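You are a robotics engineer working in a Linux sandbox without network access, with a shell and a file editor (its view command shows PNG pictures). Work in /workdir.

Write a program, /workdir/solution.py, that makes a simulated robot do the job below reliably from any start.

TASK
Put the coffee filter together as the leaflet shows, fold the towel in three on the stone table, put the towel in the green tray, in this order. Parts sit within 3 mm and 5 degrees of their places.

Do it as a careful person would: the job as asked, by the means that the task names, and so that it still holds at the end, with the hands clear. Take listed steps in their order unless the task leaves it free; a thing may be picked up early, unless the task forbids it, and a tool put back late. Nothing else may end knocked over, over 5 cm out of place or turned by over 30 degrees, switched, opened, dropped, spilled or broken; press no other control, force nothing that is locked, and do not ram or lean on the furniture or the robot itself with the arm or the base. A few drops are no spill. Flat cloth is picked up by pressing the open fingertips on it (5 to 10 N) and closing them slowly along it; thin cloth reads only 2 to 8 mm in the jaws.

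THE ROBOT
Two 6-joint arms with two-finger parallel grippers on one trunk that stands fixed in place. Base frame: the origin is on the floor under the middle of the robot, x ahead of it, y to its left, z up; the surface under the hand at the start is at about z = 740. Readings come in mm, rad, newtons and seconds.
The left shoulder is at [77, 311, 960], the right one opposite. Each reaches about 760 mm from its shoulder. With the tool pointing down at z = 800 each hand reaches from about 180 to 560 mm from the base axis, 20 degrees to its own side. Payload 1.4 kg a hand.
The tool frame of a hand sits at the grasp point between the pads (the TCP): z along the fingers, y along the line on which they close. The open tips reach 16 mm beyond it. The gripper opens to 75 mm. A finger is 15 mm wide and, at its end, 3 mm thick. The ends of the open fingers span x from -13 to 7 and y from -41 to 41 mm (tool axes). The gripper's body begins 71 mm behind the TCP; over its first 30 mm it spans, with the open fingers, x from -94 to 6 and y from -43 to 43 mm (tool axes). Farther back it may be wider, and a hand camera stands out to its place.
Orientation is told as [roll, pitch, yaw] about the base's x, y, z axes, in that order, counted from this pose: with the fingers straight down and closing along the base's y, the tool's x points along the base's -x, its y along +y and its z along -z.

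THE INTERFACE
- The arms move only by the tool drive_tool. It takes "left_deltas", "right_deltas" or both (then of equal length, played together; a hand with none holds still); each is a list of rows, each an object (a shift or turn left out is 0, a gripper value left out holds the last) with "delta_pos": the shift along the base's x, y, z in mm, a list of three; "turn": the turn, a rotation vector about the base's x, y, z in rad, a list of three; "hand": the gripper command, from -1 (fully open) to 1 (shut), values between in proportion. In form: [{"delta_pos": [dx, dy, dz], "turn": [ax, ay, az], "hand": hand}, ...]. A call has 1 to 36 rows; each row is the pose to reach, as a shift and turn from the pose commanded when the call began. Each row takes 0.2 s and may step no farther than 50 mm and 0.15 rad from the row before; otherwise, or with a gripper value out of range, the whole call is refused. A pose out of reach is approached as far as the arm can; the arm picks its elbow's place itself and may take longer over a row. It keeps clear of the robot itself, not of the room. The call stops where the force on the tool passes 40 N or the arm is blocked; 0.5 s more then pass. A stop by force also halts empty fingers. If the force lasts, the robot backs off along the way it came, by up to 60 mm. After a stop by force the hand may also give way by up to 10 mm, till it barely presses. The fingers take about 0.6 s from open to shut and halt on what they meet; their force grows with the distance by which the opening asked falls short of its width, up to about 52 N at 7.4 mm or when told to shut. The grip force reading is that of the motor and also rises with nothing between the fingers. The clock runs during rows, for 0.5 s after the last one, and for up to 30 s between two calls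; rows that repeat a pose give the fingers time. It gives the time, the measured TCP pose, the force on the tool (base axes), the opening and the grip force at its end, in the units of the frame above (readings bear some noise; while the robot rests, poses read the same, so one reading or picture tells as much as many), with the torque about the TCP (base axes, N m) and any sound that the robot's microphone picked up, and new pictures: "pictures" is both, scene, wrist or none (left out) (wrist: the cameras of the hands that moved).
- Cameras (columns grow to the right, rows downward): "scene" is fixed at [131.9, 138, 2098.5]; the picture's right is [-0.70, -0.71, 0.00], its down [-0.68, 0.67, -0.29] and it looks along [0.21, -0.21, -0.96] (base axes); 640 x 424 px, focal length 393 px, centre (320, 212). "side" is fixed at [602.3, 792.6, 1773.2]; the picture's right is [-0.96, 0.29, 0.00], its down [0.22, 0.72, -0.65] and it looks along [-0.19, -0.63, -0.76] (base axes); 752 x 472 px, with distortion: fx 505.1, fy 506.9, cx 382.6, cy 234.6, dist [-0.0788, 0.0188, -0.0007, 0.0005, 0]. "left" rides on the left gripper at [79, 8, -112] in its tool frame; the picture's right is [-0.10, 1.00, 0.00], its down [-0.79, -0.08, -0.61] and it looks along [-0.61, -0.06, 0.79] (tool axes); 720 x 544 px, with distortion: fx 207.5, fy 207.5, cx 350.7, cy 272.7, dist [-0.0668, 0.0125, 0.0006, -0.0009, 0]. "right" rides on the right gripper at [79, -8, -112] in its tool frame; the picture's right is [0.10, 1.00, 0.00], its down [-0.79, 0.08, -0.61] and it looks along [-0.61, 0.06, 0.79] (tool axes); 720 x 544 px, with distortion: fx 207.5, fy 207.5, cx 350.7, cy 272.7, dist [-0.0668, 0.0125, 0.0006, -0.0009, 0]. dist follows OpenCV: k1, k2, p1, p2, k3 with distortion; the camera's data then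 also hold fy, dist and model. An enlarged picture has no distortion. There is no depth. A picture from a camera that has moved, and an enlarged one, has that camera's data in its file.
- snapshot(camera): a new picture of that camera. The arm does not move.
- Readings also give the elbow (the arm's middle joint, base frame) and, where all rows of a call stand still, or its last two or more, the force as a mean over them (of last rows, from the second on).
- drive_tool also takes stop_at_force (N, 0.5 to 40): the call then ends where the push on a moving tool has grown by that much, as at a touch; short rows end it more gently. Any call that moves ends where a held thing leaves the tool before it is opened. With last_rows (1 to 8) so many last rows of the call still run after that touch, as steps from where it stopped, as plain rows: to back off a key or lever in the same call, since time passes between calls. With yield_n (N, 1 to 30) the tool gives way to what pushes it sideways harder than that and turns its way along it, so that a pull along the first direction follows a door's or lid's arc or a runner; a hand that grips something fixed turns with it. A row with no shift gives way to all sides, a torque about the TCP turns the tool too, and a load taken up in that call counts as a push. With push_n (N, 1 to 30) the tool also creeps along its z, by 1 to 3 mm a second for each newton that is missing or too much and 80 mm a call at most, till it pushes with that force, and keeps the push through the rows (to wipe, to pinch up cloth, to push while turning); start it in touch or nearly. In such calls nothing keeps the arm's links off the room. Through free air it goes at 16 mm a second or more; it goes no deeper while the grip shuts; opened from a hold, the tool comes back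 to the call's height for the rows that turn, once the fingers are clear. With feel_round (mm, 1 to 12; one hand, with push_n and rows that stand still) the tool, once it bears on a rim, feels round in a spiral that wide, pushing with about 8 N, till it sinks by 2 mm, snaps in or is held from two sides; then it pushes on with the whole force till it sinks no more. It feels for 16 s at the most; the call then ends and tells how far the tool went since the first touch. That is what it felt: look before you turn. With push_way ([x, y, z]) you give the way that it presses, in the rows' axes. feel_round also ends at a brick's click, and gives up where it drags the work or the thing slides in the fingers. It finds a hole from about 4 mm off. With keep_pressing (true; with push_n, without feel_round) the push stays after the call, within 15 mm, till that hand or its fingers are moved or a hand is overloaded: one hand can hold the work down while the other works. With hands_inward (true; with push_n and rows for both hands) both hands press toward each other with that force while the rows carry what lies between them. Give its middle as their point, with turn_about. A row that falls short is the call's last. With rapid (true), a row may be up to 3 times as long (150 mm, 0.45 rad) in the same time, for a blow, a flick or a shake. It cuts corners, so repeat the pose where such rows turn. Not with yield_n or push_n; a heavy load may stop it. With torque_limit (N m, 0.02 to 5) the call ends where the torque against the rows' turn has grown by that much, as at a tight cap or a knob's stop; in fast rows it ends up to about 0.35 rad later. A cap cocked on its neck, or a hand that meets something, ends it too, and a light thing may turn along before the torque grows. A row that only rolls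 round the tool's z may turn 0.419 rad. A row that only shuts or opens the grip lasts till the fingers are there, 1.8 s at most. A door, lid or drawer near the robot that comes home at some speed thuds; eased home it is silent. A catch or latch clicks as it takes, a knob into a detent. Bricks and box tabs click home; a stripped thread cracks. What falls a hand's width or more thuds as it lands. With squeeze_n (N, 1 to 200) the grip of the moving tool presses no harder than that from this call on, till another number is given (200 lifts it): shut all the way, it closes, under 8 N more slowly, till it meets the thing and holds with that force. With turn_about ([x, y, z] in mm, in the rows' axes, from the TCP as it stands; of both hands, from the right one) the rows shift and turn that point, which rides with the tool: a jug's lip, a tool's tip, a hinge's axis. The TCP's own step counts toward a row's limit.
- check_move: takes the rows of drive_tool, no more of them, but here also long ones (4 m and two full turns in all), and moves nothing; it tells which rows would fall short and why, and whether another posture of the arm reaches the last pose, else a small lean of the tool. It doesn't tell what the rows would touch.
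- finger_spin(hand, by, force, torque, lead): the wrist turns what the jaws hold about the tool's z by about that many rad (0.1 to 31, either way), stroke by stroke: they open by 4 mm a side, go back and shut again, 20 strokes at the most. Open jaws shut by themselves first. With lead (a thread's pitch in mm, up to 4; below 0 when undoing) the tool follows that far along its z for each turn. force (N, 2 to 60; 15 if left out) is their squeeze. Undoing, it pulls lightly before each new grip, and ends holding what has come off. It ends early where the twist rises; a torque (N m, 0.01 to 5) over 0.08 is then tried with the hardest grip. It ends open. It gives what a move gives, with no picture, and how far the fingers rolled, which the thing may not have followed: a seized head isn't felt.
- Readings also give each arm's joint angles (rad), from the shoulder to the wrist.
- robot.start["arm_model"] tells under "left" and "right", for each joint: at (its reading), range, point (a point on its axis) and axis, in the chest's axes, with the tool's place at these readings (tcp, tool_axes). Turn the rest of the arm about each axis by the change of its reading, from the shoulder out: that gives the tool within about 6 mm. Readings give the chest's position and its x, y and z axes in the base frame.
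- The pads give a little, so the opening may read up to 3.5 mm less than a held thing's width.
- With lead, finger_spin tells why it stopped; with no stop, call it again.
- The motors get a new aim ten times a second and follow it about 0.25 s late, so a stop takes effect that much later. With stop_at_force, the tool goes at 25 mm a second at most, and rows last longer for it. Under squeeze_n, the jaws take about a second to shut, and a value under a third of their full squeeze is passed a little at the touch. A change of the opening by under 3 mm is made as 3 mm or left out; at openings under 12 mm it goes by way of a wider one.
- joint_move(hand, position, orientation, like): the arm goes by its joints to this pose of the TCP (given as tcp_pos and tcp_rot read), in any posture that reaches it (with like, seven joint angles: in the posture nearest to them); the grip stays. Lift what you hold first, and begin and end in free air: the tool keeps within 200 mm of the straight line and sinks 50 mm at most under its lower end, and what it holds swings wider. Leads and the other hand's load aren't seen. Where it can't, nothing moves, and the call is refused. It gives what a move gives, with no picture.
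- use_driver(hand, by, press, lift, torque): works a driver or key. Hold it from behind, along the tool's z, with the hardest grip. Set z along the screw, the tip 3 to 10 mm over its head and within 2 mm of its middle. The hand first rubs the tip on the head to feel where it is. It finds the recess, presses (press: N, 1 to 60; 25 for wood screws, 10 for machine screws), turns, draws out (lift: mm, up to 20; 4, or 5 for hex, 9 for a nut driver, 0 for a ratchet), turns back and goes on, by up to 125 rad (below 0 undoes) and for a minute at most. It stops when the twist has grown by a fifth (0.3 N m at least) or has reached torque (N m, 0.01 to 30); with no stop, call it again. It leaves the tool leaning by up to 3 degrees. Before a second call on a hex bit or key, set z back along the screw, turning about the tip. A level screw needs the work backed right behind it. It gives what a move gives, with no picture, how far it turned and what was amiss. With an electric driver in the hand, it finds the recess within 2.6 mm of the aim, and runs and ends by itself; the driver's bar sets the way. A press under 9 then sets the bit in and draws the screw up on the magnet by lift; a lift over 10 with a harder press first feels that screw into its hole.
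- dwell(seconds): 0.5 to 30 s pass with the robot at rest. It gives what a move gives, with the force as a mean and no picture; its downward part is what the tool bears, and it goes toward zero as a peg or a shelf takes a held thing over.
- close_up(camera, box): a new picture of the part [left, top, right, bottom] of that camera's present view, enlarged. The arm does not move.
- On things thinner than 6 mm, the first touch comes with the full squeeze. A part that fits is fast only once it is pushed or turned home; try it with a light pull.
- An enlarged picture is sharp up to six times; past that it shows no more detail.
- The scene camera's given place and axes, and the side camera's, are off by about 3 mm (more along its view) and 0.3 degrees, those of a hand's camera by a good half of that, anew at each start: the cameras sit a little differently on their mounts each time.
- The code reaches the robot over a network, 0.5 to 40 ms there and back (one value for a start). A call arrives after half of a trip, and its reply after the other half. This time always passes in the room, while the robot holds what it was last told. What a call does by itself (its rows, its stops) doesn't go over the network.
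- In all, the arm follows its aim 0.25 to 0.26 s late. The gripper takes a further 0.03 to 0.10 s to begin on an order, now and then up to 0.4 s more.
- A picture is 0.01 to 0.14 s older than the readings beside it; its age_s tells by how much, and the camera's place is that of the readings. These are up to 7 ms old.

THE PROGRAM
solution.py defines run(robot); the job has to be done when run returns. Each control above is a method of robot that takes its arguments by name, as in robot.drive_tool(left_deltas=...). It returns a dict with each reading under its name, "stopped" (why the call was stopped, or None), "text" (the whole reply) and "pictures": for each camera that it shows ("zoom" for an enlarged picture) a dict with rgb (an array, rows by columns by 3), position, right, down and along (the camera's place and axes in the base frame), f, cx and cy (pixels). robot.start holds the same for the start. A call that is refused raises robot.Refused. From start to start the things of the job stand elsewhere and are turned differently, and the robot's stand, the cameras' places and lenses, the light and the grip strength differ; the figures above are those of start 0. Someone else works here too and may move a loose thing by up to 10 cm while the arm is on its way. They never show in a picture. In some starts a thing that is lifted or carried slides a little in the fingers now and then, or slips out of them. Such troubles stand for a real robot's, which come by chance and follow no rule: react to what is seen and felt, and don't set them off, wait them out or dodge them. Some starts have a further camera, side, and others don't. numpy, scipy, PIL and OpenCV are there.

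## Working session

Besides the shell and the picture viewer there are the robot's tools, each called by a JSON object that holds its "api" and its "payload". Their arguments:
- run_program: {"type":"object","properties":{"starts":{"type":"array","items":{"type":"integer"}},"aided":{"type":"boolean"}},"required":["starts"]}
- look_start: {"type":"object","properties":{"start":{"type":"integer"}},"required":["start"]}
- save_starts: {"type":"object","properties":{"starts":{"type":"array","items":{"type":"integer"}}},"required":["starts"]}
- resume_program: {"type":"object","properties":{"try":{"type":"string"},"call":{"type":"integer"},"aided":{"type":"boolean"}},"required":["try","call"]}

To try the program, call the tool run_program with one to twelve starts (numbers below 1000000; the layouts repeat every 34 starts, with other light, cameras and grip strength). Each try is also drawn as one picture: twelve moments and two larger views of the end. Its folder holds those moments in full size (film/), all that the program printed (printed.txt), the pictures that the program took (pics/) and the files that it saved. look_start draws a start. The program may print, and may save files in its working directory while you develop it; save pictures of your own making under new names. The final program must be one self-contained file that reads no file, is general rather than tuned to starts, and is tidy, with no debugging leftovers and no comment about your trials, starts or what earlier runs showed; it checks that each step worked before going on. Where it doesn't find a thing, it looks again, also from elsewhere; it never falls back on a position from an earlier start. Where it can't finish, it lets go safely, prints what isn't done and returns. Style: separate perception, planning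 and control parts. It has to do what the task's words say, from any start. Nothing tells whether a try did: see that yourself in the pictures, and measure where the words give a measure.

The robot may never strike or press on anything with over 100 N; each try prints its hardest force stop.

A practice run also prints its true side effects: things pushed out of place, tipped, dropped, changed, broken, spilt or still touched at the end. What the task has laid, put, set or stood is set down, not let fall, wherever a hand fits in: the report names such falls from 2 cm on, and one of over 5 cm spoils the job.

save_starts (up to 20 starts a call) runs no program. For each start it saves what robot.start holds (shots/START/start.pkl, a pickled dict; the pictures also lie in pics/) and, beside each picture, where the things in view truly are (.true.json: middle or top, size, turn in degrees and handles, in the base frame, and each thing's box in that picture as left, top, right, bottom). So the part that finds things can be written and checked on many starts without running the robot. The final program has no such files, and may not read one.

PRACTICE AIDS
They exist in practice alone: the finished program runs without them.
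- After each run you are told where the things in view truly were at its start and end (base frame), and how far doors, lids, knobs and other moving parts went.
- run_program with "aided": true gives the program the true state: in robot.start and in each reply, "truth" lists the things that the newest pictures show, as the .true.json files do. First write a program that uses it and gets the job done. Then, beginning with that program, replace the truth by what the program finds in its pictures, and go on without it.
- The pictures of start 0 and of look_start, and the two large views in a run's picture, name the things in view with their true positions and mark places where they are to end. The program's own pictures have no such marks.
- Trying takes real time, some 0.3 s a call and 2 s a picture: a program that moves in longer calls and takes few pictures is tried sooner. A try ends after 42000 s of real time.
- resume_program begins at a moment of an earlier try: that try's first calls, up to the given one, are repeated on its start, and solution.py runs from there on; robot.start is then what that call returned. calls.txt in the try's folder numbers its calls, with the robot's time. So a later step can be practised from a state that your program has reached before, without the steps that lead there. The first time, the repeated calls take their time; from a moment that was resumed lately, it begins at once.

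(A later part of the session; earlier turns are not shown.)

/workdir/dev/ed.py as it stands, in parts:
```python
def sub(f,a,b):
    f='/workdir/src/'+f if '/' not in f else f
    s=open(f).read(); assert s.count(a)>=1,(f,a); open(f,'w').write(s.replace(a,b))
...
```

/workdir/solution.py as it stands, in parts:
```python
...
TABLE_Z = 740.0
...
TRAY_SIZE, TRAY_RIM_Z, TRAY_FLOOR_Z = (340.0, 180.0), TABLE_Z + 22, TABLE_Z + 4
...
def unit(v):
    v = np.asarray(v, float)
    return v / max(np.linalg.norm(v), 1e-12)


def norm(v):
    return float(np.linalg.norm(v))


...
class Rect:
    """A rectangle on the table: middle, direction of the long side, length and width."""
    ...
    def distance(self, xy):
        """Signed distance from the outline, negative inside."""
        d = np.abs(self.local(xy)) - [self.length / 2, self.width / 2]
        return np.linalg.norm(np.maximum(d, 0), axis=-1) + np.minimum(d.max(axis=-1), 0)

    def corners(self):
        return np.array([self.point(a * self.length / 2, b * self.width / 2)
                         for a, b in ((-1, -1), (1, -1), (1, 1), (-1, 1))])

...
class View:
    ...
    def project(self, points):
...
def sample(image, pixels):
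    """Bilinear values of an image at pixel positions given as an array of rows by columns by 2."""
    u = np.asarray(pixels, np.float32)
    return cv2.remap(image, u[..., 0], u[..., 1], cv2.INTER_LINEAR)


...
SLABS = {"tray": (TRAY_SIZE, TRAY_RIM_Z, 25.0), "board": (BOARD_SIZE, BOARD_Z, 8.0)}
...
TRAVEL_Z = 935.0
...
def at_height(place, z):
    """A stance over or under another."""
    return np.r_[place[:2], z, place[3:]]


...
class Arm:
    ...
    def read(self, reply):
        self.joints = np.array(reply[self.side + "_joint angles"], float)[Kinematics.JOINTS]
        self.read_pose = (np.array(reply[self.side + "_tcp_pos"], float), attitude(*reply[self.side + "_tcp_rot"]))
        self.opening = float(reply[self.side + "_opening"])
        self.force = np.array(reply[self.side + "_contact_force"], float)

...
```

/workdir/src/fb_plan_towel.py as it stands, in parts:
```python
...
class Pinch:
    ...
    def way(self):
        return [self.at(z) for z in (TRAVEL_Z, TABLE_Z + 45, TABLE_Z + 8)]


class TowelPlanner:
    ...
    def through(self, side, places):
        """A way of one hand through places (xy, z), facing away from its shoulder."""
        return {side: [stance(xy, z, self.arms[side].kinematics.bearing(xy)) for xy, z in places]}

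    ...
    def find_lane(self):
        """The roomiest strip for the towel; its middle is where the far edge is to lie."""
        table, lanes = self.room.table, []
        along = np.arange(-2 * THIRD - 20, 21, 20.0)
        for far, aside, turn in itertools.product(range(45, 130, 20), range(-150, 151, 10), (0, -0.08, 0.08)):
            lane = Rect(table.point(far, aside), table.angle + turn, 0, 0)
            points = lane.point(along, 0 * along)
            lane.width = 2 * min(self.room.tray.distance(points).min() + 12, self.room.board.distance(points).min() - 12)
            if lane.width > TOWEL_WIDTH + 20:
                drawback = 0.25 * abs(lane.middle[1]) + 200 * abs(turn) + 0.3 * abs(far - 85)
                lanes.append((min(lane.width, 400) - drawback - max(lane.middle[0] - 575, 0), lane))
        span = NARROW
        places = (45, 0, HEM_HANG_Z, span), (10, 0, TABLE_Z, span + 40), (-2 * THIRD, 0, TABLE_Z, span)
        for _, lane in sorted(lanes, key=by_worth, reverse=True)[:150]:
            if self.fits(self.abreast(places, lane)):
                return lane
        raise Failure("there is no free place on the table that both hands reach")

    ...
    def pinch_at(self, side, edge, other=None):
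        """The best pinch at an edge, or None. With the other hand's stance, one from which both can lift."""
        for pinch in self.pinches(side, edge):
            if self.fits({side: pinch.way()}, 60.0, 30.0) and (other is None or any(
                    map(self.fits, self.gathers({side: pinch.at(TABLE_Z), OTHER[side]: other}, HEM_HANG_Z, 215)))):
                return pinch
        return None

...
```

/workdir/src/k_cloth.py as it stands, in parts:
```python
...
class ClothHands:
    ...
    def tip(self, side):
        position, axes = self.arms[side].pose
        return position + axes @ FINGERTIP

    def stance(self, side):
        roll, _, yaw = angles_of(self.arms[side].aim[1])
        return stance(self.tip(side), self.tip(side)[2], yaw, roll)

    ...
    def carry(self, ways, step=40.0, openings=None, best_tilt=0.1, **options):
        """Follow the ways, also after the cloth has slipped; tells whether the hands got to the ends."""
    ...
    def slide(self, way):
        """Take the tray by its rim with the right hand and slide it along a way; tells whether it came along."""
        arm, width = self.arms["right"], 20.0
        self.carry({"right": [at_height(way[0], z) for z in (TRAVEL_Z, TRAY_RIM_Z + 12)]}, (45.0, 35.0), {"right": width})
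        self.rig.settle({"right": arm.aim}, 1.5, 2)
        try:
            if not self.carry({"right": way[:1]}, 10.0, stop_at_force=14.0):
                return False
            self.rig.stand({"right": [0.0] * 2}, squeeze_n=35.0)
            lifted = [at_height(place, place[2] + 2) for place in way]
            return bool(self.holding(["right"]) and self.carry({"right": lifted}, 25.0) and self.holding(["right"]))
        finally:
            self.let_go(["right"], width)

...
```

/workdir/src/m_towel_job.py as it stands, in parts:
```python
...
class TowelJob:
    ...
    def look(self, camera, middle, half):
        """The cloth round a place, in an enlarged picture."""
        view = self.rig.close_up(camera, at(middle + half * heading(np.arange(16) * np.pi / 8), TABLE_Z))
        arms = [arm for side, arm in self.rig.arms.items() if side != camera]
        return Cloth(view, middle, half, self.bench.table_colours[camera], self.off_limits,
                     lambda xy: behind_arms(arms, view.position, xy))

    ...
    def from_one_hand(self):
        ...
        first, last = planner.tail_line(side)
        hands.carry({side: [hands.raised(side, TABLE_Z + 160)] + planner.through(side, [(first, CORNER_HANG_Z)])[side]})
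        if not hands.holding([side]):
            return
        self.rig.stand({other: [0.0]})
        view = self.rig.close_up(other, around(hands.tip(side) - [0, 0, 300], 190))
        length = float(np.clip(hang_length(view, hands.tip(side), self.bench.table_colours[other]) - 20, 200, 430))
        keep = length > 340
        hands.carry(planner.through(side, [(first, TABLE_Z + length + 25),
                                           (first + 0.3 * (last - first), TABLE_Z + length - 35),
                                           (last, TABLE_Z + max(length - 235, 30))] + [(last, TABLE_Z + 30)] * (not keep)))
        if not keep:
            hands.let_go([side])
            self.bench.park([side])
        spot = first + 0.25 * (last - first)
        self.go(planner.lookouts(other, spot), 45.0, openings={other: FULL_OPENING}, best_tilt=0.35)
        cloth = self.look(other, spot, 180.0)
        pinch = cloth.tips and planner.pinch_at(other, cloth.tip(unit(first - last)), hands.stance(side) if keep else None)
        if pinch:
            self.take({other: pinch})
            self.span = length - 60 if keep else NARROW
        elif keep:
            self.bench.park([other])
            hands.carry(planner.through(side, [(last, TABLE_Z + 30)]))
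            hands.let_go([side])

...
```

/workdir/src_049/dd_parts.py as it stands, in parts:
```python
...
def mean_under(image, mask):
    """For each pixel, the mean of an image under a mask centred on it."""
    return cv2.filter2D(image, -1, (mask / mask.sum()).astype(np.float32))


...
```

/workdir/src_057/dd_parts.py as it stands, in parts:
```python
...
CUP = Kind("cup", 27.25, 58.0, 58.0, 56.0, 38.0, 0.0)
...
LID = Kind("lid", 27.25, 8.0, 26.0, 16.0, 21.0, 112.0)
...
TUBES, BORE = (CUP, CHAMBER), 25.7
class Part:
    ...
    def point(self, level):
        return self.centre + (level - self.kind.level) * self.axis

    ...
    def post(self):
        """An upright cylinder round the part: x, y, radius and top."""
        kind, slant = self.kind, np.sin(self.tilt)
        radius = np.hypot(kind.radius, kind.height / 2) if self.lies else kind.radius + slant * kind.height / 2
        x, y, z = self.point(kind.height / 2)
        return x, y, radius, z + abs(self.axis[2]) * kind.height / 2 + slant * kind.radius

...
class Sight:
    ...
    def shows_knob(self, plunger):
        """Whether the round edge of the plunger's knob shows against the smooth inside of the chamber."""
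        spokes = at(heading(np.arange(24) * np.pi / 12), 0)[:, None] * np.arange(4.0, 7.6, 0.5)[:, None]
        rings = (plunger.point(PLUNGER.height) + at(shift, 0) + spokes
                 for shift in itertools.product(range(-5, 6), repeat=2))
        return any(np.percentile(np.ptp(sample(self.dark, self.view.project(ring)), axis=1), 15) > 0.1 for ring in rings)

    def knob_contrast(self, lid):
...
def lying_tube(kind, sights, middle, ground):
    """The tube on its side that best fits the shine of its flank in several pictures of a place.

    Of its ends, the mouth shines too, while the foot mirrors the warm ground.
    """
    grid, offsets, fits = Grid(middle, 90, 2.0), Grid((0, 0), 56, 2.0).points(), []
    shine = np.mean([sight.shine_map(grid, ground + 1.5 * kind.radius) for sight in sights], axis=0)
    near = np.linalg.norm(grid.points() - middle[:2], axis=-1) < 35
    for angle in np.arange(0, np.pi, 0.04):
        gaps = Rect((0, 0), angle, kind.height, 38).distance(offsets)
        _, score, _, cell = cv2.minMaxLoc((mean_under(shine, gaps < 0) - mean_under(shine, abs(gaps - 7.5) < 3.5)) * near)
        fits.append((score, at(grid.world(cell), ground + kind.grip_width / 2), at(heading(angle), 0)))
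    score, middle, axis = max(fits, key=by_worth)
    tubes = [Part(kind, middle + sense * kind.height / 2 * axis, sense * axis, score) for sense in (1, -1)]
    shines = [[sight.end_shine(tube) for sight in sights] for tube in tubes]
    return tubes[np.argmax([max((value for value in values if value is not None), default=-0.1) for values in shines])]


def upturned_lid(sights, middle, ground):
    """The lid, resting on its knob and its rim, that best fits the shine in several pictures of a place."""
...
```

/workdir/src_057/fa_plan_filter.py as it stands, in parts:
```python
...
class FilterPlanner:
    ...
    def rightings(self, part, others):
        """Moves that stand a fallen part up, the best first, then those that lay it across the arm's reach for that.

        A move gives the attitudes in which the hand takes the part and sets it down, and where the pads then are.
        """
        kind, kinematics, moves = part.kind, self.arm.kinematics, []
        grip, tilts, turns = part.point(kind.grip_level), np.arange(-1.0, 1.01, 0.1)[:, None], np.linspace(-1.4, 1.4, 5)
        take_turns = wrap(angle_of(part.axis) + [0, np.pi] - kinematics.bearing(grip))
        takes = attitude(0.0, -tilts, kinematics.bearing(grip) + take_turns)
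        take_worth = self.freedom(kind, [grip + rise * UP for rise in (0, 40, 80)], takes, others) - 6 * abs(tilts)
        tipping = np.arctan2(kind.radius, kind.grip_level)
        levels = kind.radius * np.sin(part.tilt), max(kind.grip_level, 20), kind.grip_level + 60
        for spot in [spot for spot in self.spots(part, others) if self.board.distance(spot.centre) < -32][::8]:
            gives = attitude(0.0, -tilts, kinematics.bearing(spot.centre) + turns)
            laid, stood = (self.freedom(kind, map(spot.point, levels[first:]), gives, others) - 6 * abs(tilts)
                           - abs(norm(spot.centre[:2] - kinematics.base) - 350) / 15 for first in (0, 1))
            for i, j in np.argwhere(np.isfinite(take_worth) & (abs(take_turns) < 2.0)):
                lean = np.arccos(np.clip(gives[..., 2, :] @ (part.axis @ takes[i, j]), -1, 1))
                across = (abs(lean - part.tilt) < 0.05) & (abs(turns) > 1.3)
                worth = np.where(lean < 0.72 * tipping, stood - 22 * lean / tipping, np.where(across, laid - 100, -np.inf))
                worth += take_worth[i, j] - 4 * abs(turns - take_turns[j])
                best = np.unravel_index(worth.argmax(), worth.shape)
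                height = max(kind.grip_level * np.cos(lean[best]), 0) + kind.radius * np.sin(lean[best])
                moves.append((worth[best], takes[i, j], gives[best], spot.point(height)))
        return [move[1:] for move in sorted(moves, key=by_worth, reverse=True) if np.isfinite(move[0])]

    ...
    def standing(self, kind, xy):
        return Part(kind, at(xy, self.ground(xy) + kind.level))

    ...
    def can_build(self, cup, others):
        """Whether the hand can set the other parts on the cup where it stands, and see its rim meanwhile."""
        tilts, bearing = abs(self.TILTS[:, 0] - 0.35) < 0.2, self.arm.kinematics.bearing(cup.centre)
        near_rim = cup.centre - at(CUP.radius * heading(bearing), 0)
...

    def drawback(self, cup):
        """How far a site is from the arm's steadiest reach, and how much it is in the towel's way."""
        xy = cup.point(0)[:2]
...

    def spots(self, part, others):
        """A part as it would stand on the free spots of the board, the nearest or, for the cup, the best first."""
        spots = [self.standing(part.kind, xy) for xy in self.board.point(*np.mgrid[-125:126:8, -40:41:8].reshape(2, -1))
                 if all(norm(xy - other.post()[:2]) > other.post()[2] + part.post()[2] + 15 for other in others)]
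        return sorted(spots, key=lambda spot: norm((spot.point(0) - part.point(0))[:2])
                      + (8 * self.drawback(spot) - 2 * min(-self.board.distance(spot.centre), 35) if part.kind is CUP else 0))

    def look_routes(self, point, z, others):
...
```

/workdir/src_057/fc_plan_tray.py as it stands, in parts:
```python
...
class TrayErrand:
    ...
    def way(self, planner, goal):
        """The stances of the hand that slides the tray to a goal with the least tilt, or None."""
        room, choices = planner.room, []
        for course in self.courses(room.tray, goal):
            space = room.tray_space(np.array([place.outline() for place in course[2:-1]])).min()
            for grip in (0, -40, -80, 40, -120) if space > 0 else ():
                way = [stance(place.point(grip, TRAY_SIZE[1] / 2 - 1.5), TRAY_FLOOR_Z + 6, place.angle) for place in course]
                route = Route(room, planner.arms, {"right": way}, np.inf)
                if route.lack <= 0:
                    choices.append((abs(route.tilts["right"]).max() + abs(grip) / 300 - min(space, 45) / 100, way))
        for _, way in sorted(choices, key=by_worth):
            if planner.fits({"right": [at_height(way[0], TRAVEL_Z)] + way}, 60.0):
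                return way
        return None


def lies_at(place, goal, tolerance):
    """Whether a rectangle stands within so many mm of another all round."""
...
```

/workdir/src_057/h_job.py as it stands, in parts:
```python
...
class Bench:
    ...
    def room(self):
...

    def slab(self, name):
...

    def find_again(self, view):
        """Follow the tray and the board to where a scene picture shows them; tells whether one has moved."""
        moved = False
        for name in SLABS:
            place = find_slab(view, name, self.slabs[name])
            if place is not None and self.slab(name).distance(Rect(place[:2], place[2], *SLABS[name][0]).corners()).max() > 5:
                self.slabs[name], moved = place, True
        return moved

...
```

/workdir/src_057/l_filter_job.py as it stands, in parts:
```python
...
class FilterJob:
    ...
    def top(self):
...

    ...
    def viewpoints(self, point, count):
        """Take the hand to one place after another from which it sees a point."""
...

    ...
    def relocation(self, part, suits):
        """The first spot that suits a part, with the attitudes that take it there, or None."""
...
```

```bash
cd /workdir; cat src/l_filter_job.py; awk 'length>120{print FILENAME": "FNR": "length}' src/*.py
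```

```text
# ======================================================================== the job: the filter

def best_worth(row):
    return max(map(by_worth, row.values()), default=-np.inf)


def best_part(row):
    return max(row.values(), key=by_worth)[1]


class FilterJob:
    """Stack the chamber on the cup, lower the plunger into it and put the lid on."""

    ORDER = (CUP, CHAMBER, PLUNGER, LID)
    TOPS = (None, CUP, CHAMBER, CHAMBER, LID)
    COCKED = 0.11

    def __init__(self, bench):
        self.bench, self.rig = bench, bench.rig
        self.planner = FilterPlanner(bench.room, self.rig.arms)
        self.arm = self.planner.arm
        self.side = self.arm.side
        self.loose, self.cup, self.built, self.sited, self.carried = {}, None, 0, False, None

    def run(self):
        troubles = 0
        for _ in range(20):
            try:
                if not self.loose:
                    self.survey()
                if self.built < 4 and not self.advance():
                    self.loose = {}
            except Failure:
                self.put_down()
                self.loose, troubles = {}, troubles + 1
                if troubles > 2:
                    raise
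            if self.built == 4:
                self.bench.posts = [self.top().post()]
                return
        raise Failure(f"the {self.ORDER[self.built].name} does not go into its place")

    def confirm(self):
        """See that the stack still stands whole, and put its lid back if that has come off."""
        top = self.top()
        if not any(self.in_place(LID, self.look_at(top, 9.0)) for _ in self.viewpoints(top.centre, 3)):
            self.loose, self.built = {}, 3
            self.run()

    def advance(self):
        """Bring the next part to its place, or nearer to it; tells whether all is still known."""
        planner = self.planner
        part = next((part for part in self.loose.values() if part.lies), self.loose.get(self.ORDER[self.built]))
        if part is None:
            return False
        if part.lies:
            return self.stand_up(part)
        others = self.others(part.kind)
        if part.kind is CUP:
            fit_to_build = planner.can_build(part, others)
            limit = np.inf if not fit_to_build else -1 if self.sited else planner.drawback(part) - 25
            move = self.relocation(part, lambda spot: planner.drawback(spot) < limit and planner.can_build(spot, others))
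            if move or not fit_to_build:
                self.sited = self.relocate(part, move)
                return self.sited
            self.book(part)
            return True
        goal = seated(part.kind, self.cup)
        attitudes = self.grasp(part, goal)
        if attitudes is None:
            return self.relocate(part, self.relocation(part, lambda spot: len(planner.grasps(spot, goal, others)) > 8))
        return self.add(part, *attitudes)

    # ---- what stands where

    def top(self):
        return seated(self.TOPS[self.built], self.cup)

    def others(self, kind):
        return [part for part in self.loose.values() if part.kind is not kind] + ([self.top()] if self.built else [])

    def safe_z(self):
        return max([part.post()[3] for part in self.others(None)] + [BOARD_Z + CHAMBER.height + 8]) + 22

    def restack(self, top):
        """Take the place of the whole stack from that of its top part."""
        self.cup = Part(CUP, top.point(CUP.level - top.kind.seat), top.axis)

    def book(self, top):
        self.loose.pop(self.ORDER[self.built], None)
        self.built += 1
        self.restack(top)

    def look(self, middle, radius):
        return Sight(self.rig.close_up(self.side, around(middle, radius)), self.bench.table_colours[self.side])

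    def look_at(self, part, reach):
        return self.look(part.centre, part.kind.radius + reach + 12).track(part, reach, 4.0, 0.1)

    def viewpoints(self, point, count):
        """Take the hand to one place after another from which it sees a point."""
        for route in itertools.islice(self.planner.look_routes(point, self.safe_z() + 25, self.others(None)), count):
            if self.rig.play(route.paths({self.side: FULL_OPENING})):
                yield

    def sightings(self):
        """Rays to round steel faces: from the scene camera, from the hand at several places, and farther afield."""
        board, table, colours = self.planner.board, self.bench.table, self.bench.table_colours
        self.bench.park()
        scene = Sight(self.rig.close_up("scene", around(at(board.middle, BOARD_Z), 250)), colours["scene"])
        yield scene.view.position, scene.discs(board.middle, 280, table)
        for along in (-110, 0, 110):
            for _ in self.viewpoints(at(board.point(along, 0), BOARD_Z + 70), 1):
                sight = Sight(self.rig.picture(self.side), colours[self.side])
                yield sight.view.position, sight.discs(board.middle, 280, table)
        self.bench.park()
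        scene = Sight(self.rig.picture("scene"), colours["scene"])
        yield scene.view.position, scene.discs(table.middle, 560, table)

    def identify(self, eye, ray, roles):
        """For each role (a kind and the height of its foot), the worth and the fit of the round face on a ray."""
        guesses = [Part(kind, eye + ray * (BOARD_Z - 2 + foot + kind.level - eye[2]) / ray[2]) for kind, foot in roles]
        middle = np.mean([guess.centre for guess in guesses], axis=0)
        rows = []
        for _ in self.viewpoints(middle, 3):
            sight = self.look(middle, 80)
            fits = [sight.track(guess, 11.0, 8.0, 0.25) for guess in guesses]
            rows.append({role: (self.planner.likeness(part, role[1]), part) for role, part in zip(roles, fits)})
            if best_worth(rows[-1]) > 0.6 or len(rows) > 1 and max(part.seen for part in fits) < 0.15:
                break
        return max(rows, key=best_worth, default={})

    def identify_fallen(self, eye, ray, roles):
        """The same for a tube that lies on its side, and for the lid on its back."""
        middle, row = eye + ray * (BOARD_Z + 35 - eye[2]) / ray[2], {role: (-1.0, None) for role in roles}
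        sights, ground = [self.look(middle, 80) for _ in self.viewpoints(middle, 5)], self.planner.ground(middle)
        for kind, foot in roles:
            if len(sights) > 2 and not foot and kind is not PLUNGER:
                part = lying_tube(kind, sights, middle, ground) if kind in TUBES else upturned_lid(sights, middle, ground)
                row[kind, foot] = part.seen - (0.32 if kind in TUBES else 0.08), part
        return row

    def roles(self, built):
        """What is to be seen when so many parts are in place: the loose ones and the top of the stack."""
        top = [(self.TOPS[built], self.TOPS[built].seat)] if built else []
        return [(kind, 0.0) for kind in self.ORDER[built:]] + top

    def survey(self):
        """Find the loose parts and the stack, on which the next part may have come to lie, or which may be down."""
        states = [self.built, self.built + 1, 0] if self.built > 1 else [0, 2] if self.built else [0]
        roles, rows = list(dict.fromkeys(role for built in states for role in self.roles(built))), []
        for eye, rays in self.sightings():
            for identify, doubt in ((self.identify, 0.3), (self.identify_fallen, 0.6)):
                for ray in rays:
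                    known = [row for row in rows if best_part(row).shines_on(eye, ray)]
                    if all(best_worth(row) < doubt and not best_part(row).lies for row in known):
                        found = identify(eye, ray, roles)
                        if best_worth(found) > 0.3:
                            rows = [row for row in rows if not any(row is other for other in known)] + [found]
                        if self.adopt(states[0], rows):
                            return
                if any(self.adopt(built, rows) for built in states[1:]):
                    return
        raise Failure("a part of the filter is not to be found")

    def adopt(self, built, rows):
        """Take it that so many parts are in place, if the faces found bear that out."""
        roles = self.roles(built)
        choices = [[row[role] for row, role in zip(order, roles)] for order in itertools.permutations(rows, len(roles))]
        best = max(choices, key=lambda choice: sum(map(by_worth, choice)), default=None)
        if best is None or min(map(by_worth, best)) < 0.2:
            return False
        parts = [part for _, part in best]
        cocked = built and parts[-1].kind is CHAMBER and parts[-1].tilt > self.COCKED
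        if built > self.built and not cocked and not self.shows(self.ORDER[built - 1], parts[-1]):
            return False
        if cocked or built > self.built and not self.sits_right(parts[-1]):
            self.built = self.ORDER.index(parts[-1].kind)
            self.loose, self.cup = {part.kind: part for part in parts}, self.planner.standing(CUP, parts[-1].point(0))
            return True
        self.loose, self.built = {part.kind: part for part in parts[:4 - built]}, built
        if built:
            self.restack(parts[-1])
        return True

    def sits_right(self, top):
        """Whether the top of the stack is level and at its height."""
        ground = max(self.planner.ground(top.centre), self.cup.point(0)[2])
        slant = min(top.tilt, max(norm(top.axis - self.cup.axis), top.tilt - 0.05))
        return top.seen >= 0.5 and slant <= 0.06 and top.point(-top.kind.seat)[2] <= ground + 5

    def shows(self, kind, top):
        """Whether the knob of the lid or the plunger, if that was added last, is seen at the top of the stack."""
        if kind is LID:
            places = itertools.chain([None], self.viewpoints(top.centre, 2))
            return any(self.look(top.centre, 45).knob_contrast(top) > 0.15 for _ in places)
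        plunger = Part(PLUNGER, top.point(PLUNGER.seat + PLUNGER.level - CHAMBER.seat), top.axis)
        return kind in TUBES or any(self.look(top.centre, 45).shows_knob(plunger) for _ in self.viewpoints(top.centre, 2))

    def in_place(self, kind, top):
        return self.sits_right(top) and self.shows(kind, top)

    # ---- handling

    def pad(self):
        position, axes = self.arm.pose
        return position + axes @ PAD

    def placed(self, held):
        position, axes = self.arm.pose
        return held.moved(axes, position)

    def gripped(self, part):
        position, axes = self.arm.pose
        return part.moved(axes.T, -axes.T @ position)

    def holding(self, kind):
        return abs(self.arm.opening - kind.grip_width + 1.5) < 4

    def travel(self, position, axes, hanging, opening=None):
        """Go over all parts to a pose, with something that hangs this far below the TCP."""
        z = self.safe_z() + hanging
        start, first_axes = self.arm.aim
        poses = [(at(start, max(z, start[2])), first_axes), (at(position, max(z, position[2])), axes, opening),
                 (position, axes)]
        return self.rig.play({self.side: through(self.arm.aim, poses)})

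    def grip(self, part, approach):
        """Come in from this offset, shut the fingers on a part and lift it; gives it in the tool's frame."""
        rig, side, grip = self.rig, self.side, part.point(part.kind.grip_level)
        rig.nudge(side, PAD, grip + approach, 1.5)
        rig.shift(side, grip - self.pad(), stop_at_force=12.0)
        rig.nudge(side, PAD, grip, 1.2, 3)
        held, self.carried = self.gripped(part), part.kind
        rig.stand({side: [0.0]}, squeeze_n=20.0)
        rig.stand({side: [0.0] * 2}, squeeze_n=45.0)
        rig.shift(side, 20 * unit(approach))
        return held

    def pick(self, part, axes):
        """Take a part and lift it; gives it in the tool's frame, or None."""
        kind, rig, side = part.kind, self.rig, self.side
        self.travel(part.point(kind.height + 22) - axes @ PAD, axes, 20, jaw_width(kind))
        found = self.look_at(part, 9.0)
        if found.seen < 0.5:
            rig.shift(side, (self.safe_z() + 25 - self.pad()[2]) * UP)
            fits = (self.look_at(part, 9.0) for _ in self.viewpoints(part.centre, 2))
            found = next((other for other in fits if other.seen >= 0.5), None)
            if found is None:
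                return None
            self.travel(found.point(kind.height + 22) - axes @ PAD, axes, 20, jaw_width(kind))
        held = self.in_hand(self.grip(found, (kind.height + 22 - kind.grip_level) * found.axis), 5.0)
        if held is None or not is_firm(held):
            self.put_down()
            return None
        return held

    def in_hand(self, held, reach, sight=None):
        """The held part anew in the tool's frame, or None if the hand has lost it."""
        if not self.holding(held.kind):
            return None
        sight, bore = sight or self.look(self.placed(held).centre, 50), held.kind in TUBES
        found = sight.track(self.placed(held), reach, reach, reach / 30, bore=bore)
        if found.seen < 0.5:
            fits = [sight.track(self.placed(guess), 5.0, 5.0, 0.15, bore=bore) for guess in slips(held)]
            found = max([found] + [part for part in fits if part.seen > 0.5], key=lambda part: part.seen)
        return self.gripped(found) if found.seen > 0.35 else held

    def release(self, kind):
        """Open the fingers and draw them up, clear of all parts."""
        self.rig.stand({self.side: [20.0 if kind is PLUNGER else jaw_width(kind)] * 2})
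        self.carried = None
        self.rig.shift(self.side, max(self.safe_z() + 12 - self.pad()[2], kind.height - kind.grip_level + 25) * UP)

    def put_down(self):
        """Lower what the hand still holds till it stands on something, and let go."""
        if self.carried:
            if self.holding(self.carried):
                self.rig.shift(self.side, (TABLE_Z + self.carried.grip_level - self.pad()[2]) * UP, stop_at_force=10.0)
            self.release(self.carried)

    def set_down(self, held, axes, goal):
        """Stand the held part on a free spot; tells whether it stands there."""
        if norm(goal.centre - self.placed(held).centre) > 70:
            self.travel(goal.point(32) - axes @ held.point(0), axes, held.kind.grip_level + 12)
            held = self.in_hand(held, 4.0) or held
        if self.holding(held.kind):
            axes = turn_onto(axes @ held.axis, UP) @ axes
            self.rig.move(self.side, goal.point(14) - axes @ held.point(0), axes, step=15.0)
            self.rig.nudge(self.side, held.point(0), goal.point(10), 2.0)
            self.rig.shift(self.side, -13 * UP, stop_at_force=10.0)
        self.release(held.kind)
        self.loose[held.kind] = self.look_at(goal, 8.0)
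        return self.loose[held.kind].seen > 0.5

    def grasp(self, part, goal):
        """The best attitudes for taking a part to its goal that the robot itself finds free, or None."""
        for take, give in self.planner.grasps(part, goal, self.others(part.kind))[:30]:
            grip = part.point(part.kind.grip_level - 3) - take @ PAD
            if self.rig.is_clear({self.side: [(at(grip, SAFE_Z), take, None), (grip, take, None)]}):
                return take, give
        return None

    def relocation(self, part, suits):
        """The first spot that suits a part, with the attitudes that take it there, or None."""
        spots = filter(suits, self.planner.spots(part, self.others(part.kind)))
        for spot in itertools.islice(spots, 0, 40, 4):
            attitudes = self.grasp(part, spot)
            if attitudes:
                return spot, *attitudes
        return None

    def relocate(self, part, move):
        """Take a part to a spot or, if there is no such move, a neighbour out of its way; tells whether that went well."""
        neighbours = sorted((other for other in self.loose.values() if other is not part and not other.lies),
                            key=lambda other: norm(other.centre - part.centre))
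        place = part.post()[:2]
        while move is None:
            if not neighbours or norm(neighbours[0].centre[:2] - place) > 130:
                raise Failure("the hand has no room to take a part of the filter")
            part = neighbours.pop(0)
            move = self.relocation(part, lambda spot: norm(spot.centre[:2] - place) > 135)
        spot, take, give = move
        held = self.pick(part, take)
        return held is not None and self.set_down(held, give, spot)

    def stand_up(self, part):
        """Set a fallen part on its foot, or lay it where that can be done. It then has to be found anew."""
        kind, z = part.kind, self.safe_z() + 50
        grip = part.point(kind.grip_level)
        for take, give, goal in self.planner.rightings(part, self.others(kind))[:30]:
            poses = [(at(point, level) - axes @ PAD, axes) for point, level, axes in (
                (grip, z, take), (grip, grip[2], take), (grip, z, take), (goal, z, give), (goal, goal[2], give))]
            if self.rig.is_clear({self.side: through(self.arm.aim, poses, 80.0)}):
                break
        else:
            return self.relocate(part, None)
        self.travel(grip + 45 * UP - take @ PAD, take, 50, FULL_OPENING)
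        self.grip(part, 45 * UP)
        if self.holding(kind):
            self.travel(goal + 20 * UP - give @ PAD, give, 50)
            self.rig.nudge(self.side, PAD, goal + 14 * UP, 2.0)
            self.rig.shift(self.side, -22 * UP, stop_at_force=10.0)
        self.release(kind)
        return False

    def hover(self, held, axes, under, offset):
        """Bring the held part's foot to this offset from the stack's rim, and fit both anew.

        None stands for a part that is lost from the hand or from sight.
        """
        far = offset[2] > 15
        leeway = (9.0, 2.0, 0.01, 1.4) if far else (2.5, 0.7, 0.01, 1.1) if offset[2] > 0 else (3.0, 2.0, 0.03, 2.2)
        self.rig.move(self.side, under.centre + offset - axes @ held.point(0), axes, step=15.0)
        for _ in range(3):
            self.rig.nudge(self.side, held.point(0), under.centre + offset, 2.5 if far else 0.9)
            if not self.holding(held.kind):
                return None, under
            rise = max(offset[2] + held.kind.level, 0) / 2
            sight = self.look(under.centre + rise * UP, 44 + rise / 2)
            if far or held.kind is CHAMBER:
                held = self.in_hand(held, 4.0, sight)
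            under = sight.track(under, *leeway)
            if under.seen < 0.4 or far and under.tilt > self.COCKED or not is_firm(held):
                return held, None
            if far or norm((self.placed(held).point(0) - under.centre - offset)[:2]) < 1.0:
                break
        return held, under

    def slip_on(self, held, axes, under):
        """Lean the chamber or the lid, dip its low edge into the rim, sweep that to the wall and lower it."""
        out, up = unit(at(-axes[:2, 0], 0)), under.axis
        held, under = self.hover(held, rotation(0.09 * np.cross(UP, out)) @ axes, under, 6 * up - 4.5 * out)
        if held is not None and under is not None:
            for depth, ahead, tries in ((0.3, -4.5, 2), (1.0, 2.5, 4), (5.5, 2.5, 2)):
                self.rig.nudge(self.side, held.point(0), under.centre - depth * up + ahead * out, 1.3, tries)
            held = self.in_hand(held, 3.0)
        return held, under

    def lower_into(self, held, axes, under):
        """Lower the plunger down the middle of the chamber till it is just over the floor."""
        held, under = self.hover(held, axes, under, 5 * under.axis)
        if held is not None and under is not None:
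            floor = (PLUNGER.seat - CHAMBER.seat - CHAMBER.height) * under.axis
            self.rig.nudge(self.side, held.point(0), under.centre - 7 * under.axis, 1.5, 2)
            for depth in (0.5, 0.85, 0.85):
                way = under.centre + depth * floor - self.placed(held).point(0)
                if way[2] < -3:
                    self.rig.shift(self.side, way, stop_at_force=12.0)
            if (self.placed(held).point(0) - under.centre - floor)[2] < 15:
                held, found = self.hover(held, self.arm.aim[1], under, floor + 4 * under.axis)
                under = found or under
        return held, under

    def add(self, part, take, give):
        """Take a loose part and seat it on the stack; tells whether all is still known."""
        kind, held, under = part.kind, self.pick(part, take), self.top()
        if held is None:
            return False
        del self.loose[kind]
        self.travel(under.centre + 28 * UP - give @ held.point(0), give, kind.grip_level + 12)
        for attempt in range(5):
            held, under = self.hover(held, turn_onto(give @ held.axis, under.axis) @ give, under, 28 * UP)
            if held is None or under is None:
                break
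            self.restack(under)
            if self.built == 1 and attempt and not self.planner.stands_firm(self.cup):
                break
            insert = self.lower_into if kind is PLUNGER else self.slip_on
            held, under = insert(held, turn_onto(give @ held.axis, under.axis) @ give, under)
            if held is None or under is None:
                break
            self.restack(under)
            error = self.placed(held).point(0) - seated(kind, self.cup).point(0)
            ahead = error[:2] @ unit(-give[:2, 0])
            if error[2] < 8 if kind is PLUNGER else error[2] < 4.5 + attempt / 2 and ahead > -1:
                return self.leave(kind)
            self.rig.shift(self.side, (under.centre[2] + 20 - self.placed(held).point(0)[2]) * UP)
        spots = self.planner.spots(part, self.others(kind))
        if self.holding(kind) and spots:
            self.rig.shift(self.side, 25 * UP)
            self.set_down(held, take, spots[0])
        self.put_down()
        return False

    def leave(self, kind):
        """Let go of a part on the stack and see how it sits; one that sits badly counts as loose again."""
        self.release(kind)
        top = self.look_at(seated(self.TOPS[self.built + 1], self.cup), 9.0)
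        if self.in_place(kind, top):
            self.book(top)
            return True
        self.loose[kind] = top
        return top.seen > 0.5 and kind is not PLUNGER
src/dd_parts.py: 102: 121
src/dd_parts.py: 150: 122
src/fa_plan_filter.py: 113: 123
src/fa_plan_filter.py: 158: 126
src/fb_plan_towel.py: 94: 121
src/fc_plan_tray.py: 47: 124
src/h_job.py: 27: 126
src/k_cloth.py: 106: 122
src/l_filter_job.py: 64: 121
src/l_filter_job.py: 141: 122
src/l_filter_job.py: 200: 122
src/l_filter_job.py: 316: 123
src/m_towel_job.py: 224: 123
src/m_towel_job.py: 231: 123
```

```bash
cd /workdir/dev; cat > /tmp/p.py <<'EOF'
from ed import *
sub('dd_parts.py', '''        return any(np.percentile(np.ptp(sample(self.dark, self.view.project(ring)), axis=1), 15) > 0.1 for ring in rings)
''', '''        steps = (np.ptp(sample(self.dark, self.view.project(ring)), axis=1) for ring in rings)
        return any(np.percentile(step, 15) > 0.1 for step in steps)
''')
sub('dd_parts.py', '''        _, score, _, cell = cv2.minMaxLoc((mean_under(shine, gaps < 0) - mean_under(shine, abs(gaps - 7.5) < 3.5)) * near)
''', '''        contrast = mean_under(shine, gaps < 0) - mean_under(shine, abs(gaps - 7.5) < 3.5)
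        _, score, _, cell = cv2.minMaxLoc(contrast * near)
''')
sub('fa_plan_filter.py', '''                worth = np.where(lean < 0.72 * tipping, stood - 22 * lean / tipping, np.where(across, laid - 100, -np.inf))
''', '''                worth = np.select([lean < 0.72 * tipping, across], [stood - 22 * lean / tipping, laid - 100], -np.inf)
''')
sub('fa_plan_filter.py', '''        spots = [self.standing(part.kind, xy) for xy in self.board.point(*np.mgrid[-125:126:8, -40:41:8].reshape(2, -1))
                 if all(norm(xy - other.post()[:2]) > other.post()[2] + part.post()[2] + 15 for other in others)]
        return sorted(spots, key=lambda spot: norm((spot.point(0) - part.point(0))[:2])
                      + (8 * self.drawback(spot) - 2 * min(-self.board.distance(spot.centre), 35) if part.kind is CUP else 0))
''', '''        def cost(spot):
            site = 8 * self.drawback(spot) - 2 * min(-self.board.distance(spot.centre), 35) if part.kind is CUP else 0
            return site + norm((spot.point(0) - part.point(0))[:2])

        spots = [self.standing(part.kind, xy) for xy in self.board.point(*np.mgrid[-125:126:8, -40:41:8].reshape(2, -1))
                 if all(norm(xy - other.post()[:2]) > other.post()[2] + part.post()[2] + 15 for other in others)]
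        return sorted(spots, key=cost)
''')
sub('fb_plan_towel.py', '''        table, lanes = self.room.table, []
''', '''        table, tray, board, lanes = self.room.table, self.room.tray, self.room.board, []
''')
sub('fb_plan_towel.py', '''min(self.room.tray.distance(points).min() + 12, self.room.board.distance(points).min() - 12)''', '''min(tray.distance(points).min() + 12, board.distance(points).min() - 12)''')
sub('fc_plan_tray.py', '''                way = [stance(place.point(grip, TRAY_SIZE[1] / 2 - 1.5), TRAY_FLOOR_Z + 6, place.angle) for place in course]
''', '''                way = [stance(place.point(grip, TRAY_SIZE[1] / 2 - 1.5), TRAY_FLOOR_Z + 6, place.angle)
                       for place in course]
''')
sub('h_job.py', '''            if place is not None and self.slab(name).distance(Rect(place[:2], place[2], *SLABS[name][0]).corners()).max() > 5:
''', '''            if place is not None and not lies_at(Rect(place[:2], place[2], *SLABS[name][0]), self.slab(name), 5):
''')
sub('k_cloth.py', '''        self.carry({"right": [at_height(way[0], z) for z in (TRAVEL_Z, TRAY_RIM_Z + 12)]}, (45.0, 35.0), {"right": width})
''', '''        approach = [at_height(way[0], z) for z in (TRAVEL_Z, TRAY_RIM_Z + 12)]
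        self.carry({"right": approach}, (45.0, 35.0), {"right": width})
''')
sub('l_filter_job.py', '''            move = self.relocation(part, lambda spot: planner.drawback(spot) < limit and planner.can_build(spot, others))
''', '''            move = self.relocation(part, lambda cup: planner.drawback(cup) < limit and planner.can_build(cup, others))
''')
sub('l_filter_job.py', '''                part = lying_tube(kind, sights, middle, ground) if kind in TUBES else upturned_lid(sights, middle, ground)
                row[kind, foot] = part.seen - (0.32 if kind in TUBES else 0.08), part
''', '''                part = upturned_lid(sights, middle, ground) if kind is LID else lying_tube(kind, sights, middle, ground)
                row[kind, foot] = part.seen - (0.08 if kind is LID else 0.32), part
''')
sub('l_filter_job.py', '''        return kind in TUBES or any(self.look(top.centre, 45).shows_knob(plunger) for _ in self.viewpoints(top.centre, 2))
''', '''        sights = (self.look(top.centre, 45) for _ in self.viewpoints(top.centre, 2))
        return kind in TUBES or any(sight.shows_knob(plunger) for sight in sights)
''')
sub('l_filter_job.py', '''"""Take a part to a spot or, if there is no such move, a neighbour out of its way; tells whether that went well."""''', '''"""Take a part to a spot or, with no such move, a neighbour out of its way; tells whether that went well."""''')
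sub('m_towel_job.py', '''        hands.carry(planner.through(side, [(first, TABLE_Z + length + 25),
                                           (first + 0.3 * (last - first), TABLE_Z + length - 35),
                                           (last, TABLE_Z + max(length - 235, 30))] + [(last, TABLE_Z + 30)] * (not keep)))
''', '''        places = [(first, TABLE_Z + length + 25), (first + 0.3 * (last - first), TABLE_Z + length - 35),
                  (last, TABLE_Z + max(length - 235, 30)), (last, TABLE_Z + 30)]
        hands.carry(planner.through(side, places[:-1] if keep else places))
''')
sub('m_towel_job.py', '''        cloth = self.look(other, spot, 180.0)
        pinch = cloth.tips and planner.pinch_at(other, cloth.tip(unit(first - last)), hands.stance(side) if keep else None)
''', '''        cloth, hold = self.look(other, spot, 180.0), hands.stance(side) if keep else None
        pinch = cloth.tips and planner.pinch_at(other, cloth.tip(unit(first - last)), hold)
''')
EOF
PYTHONPATH=.:$PYTHONPATH python3 /tmp/p.py; awk 'length>120{print FILENAME": "FNR": "length}' ../src/*.py; ./mk.sh; python3 undefined.py; wc -l ../solution.py; python3 -c "import ast;ast.parse(open('../solution.py').read())"; grep -n "open(\|pickle\|DEV\b" ../solution.py | head
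```

```text
attrs {'Refused': 1765, 'dwell': 1708, 'drive_tool': 1764, 'check_move': 1834, 'snapshot': 1853}
2882 ../solution.py
```

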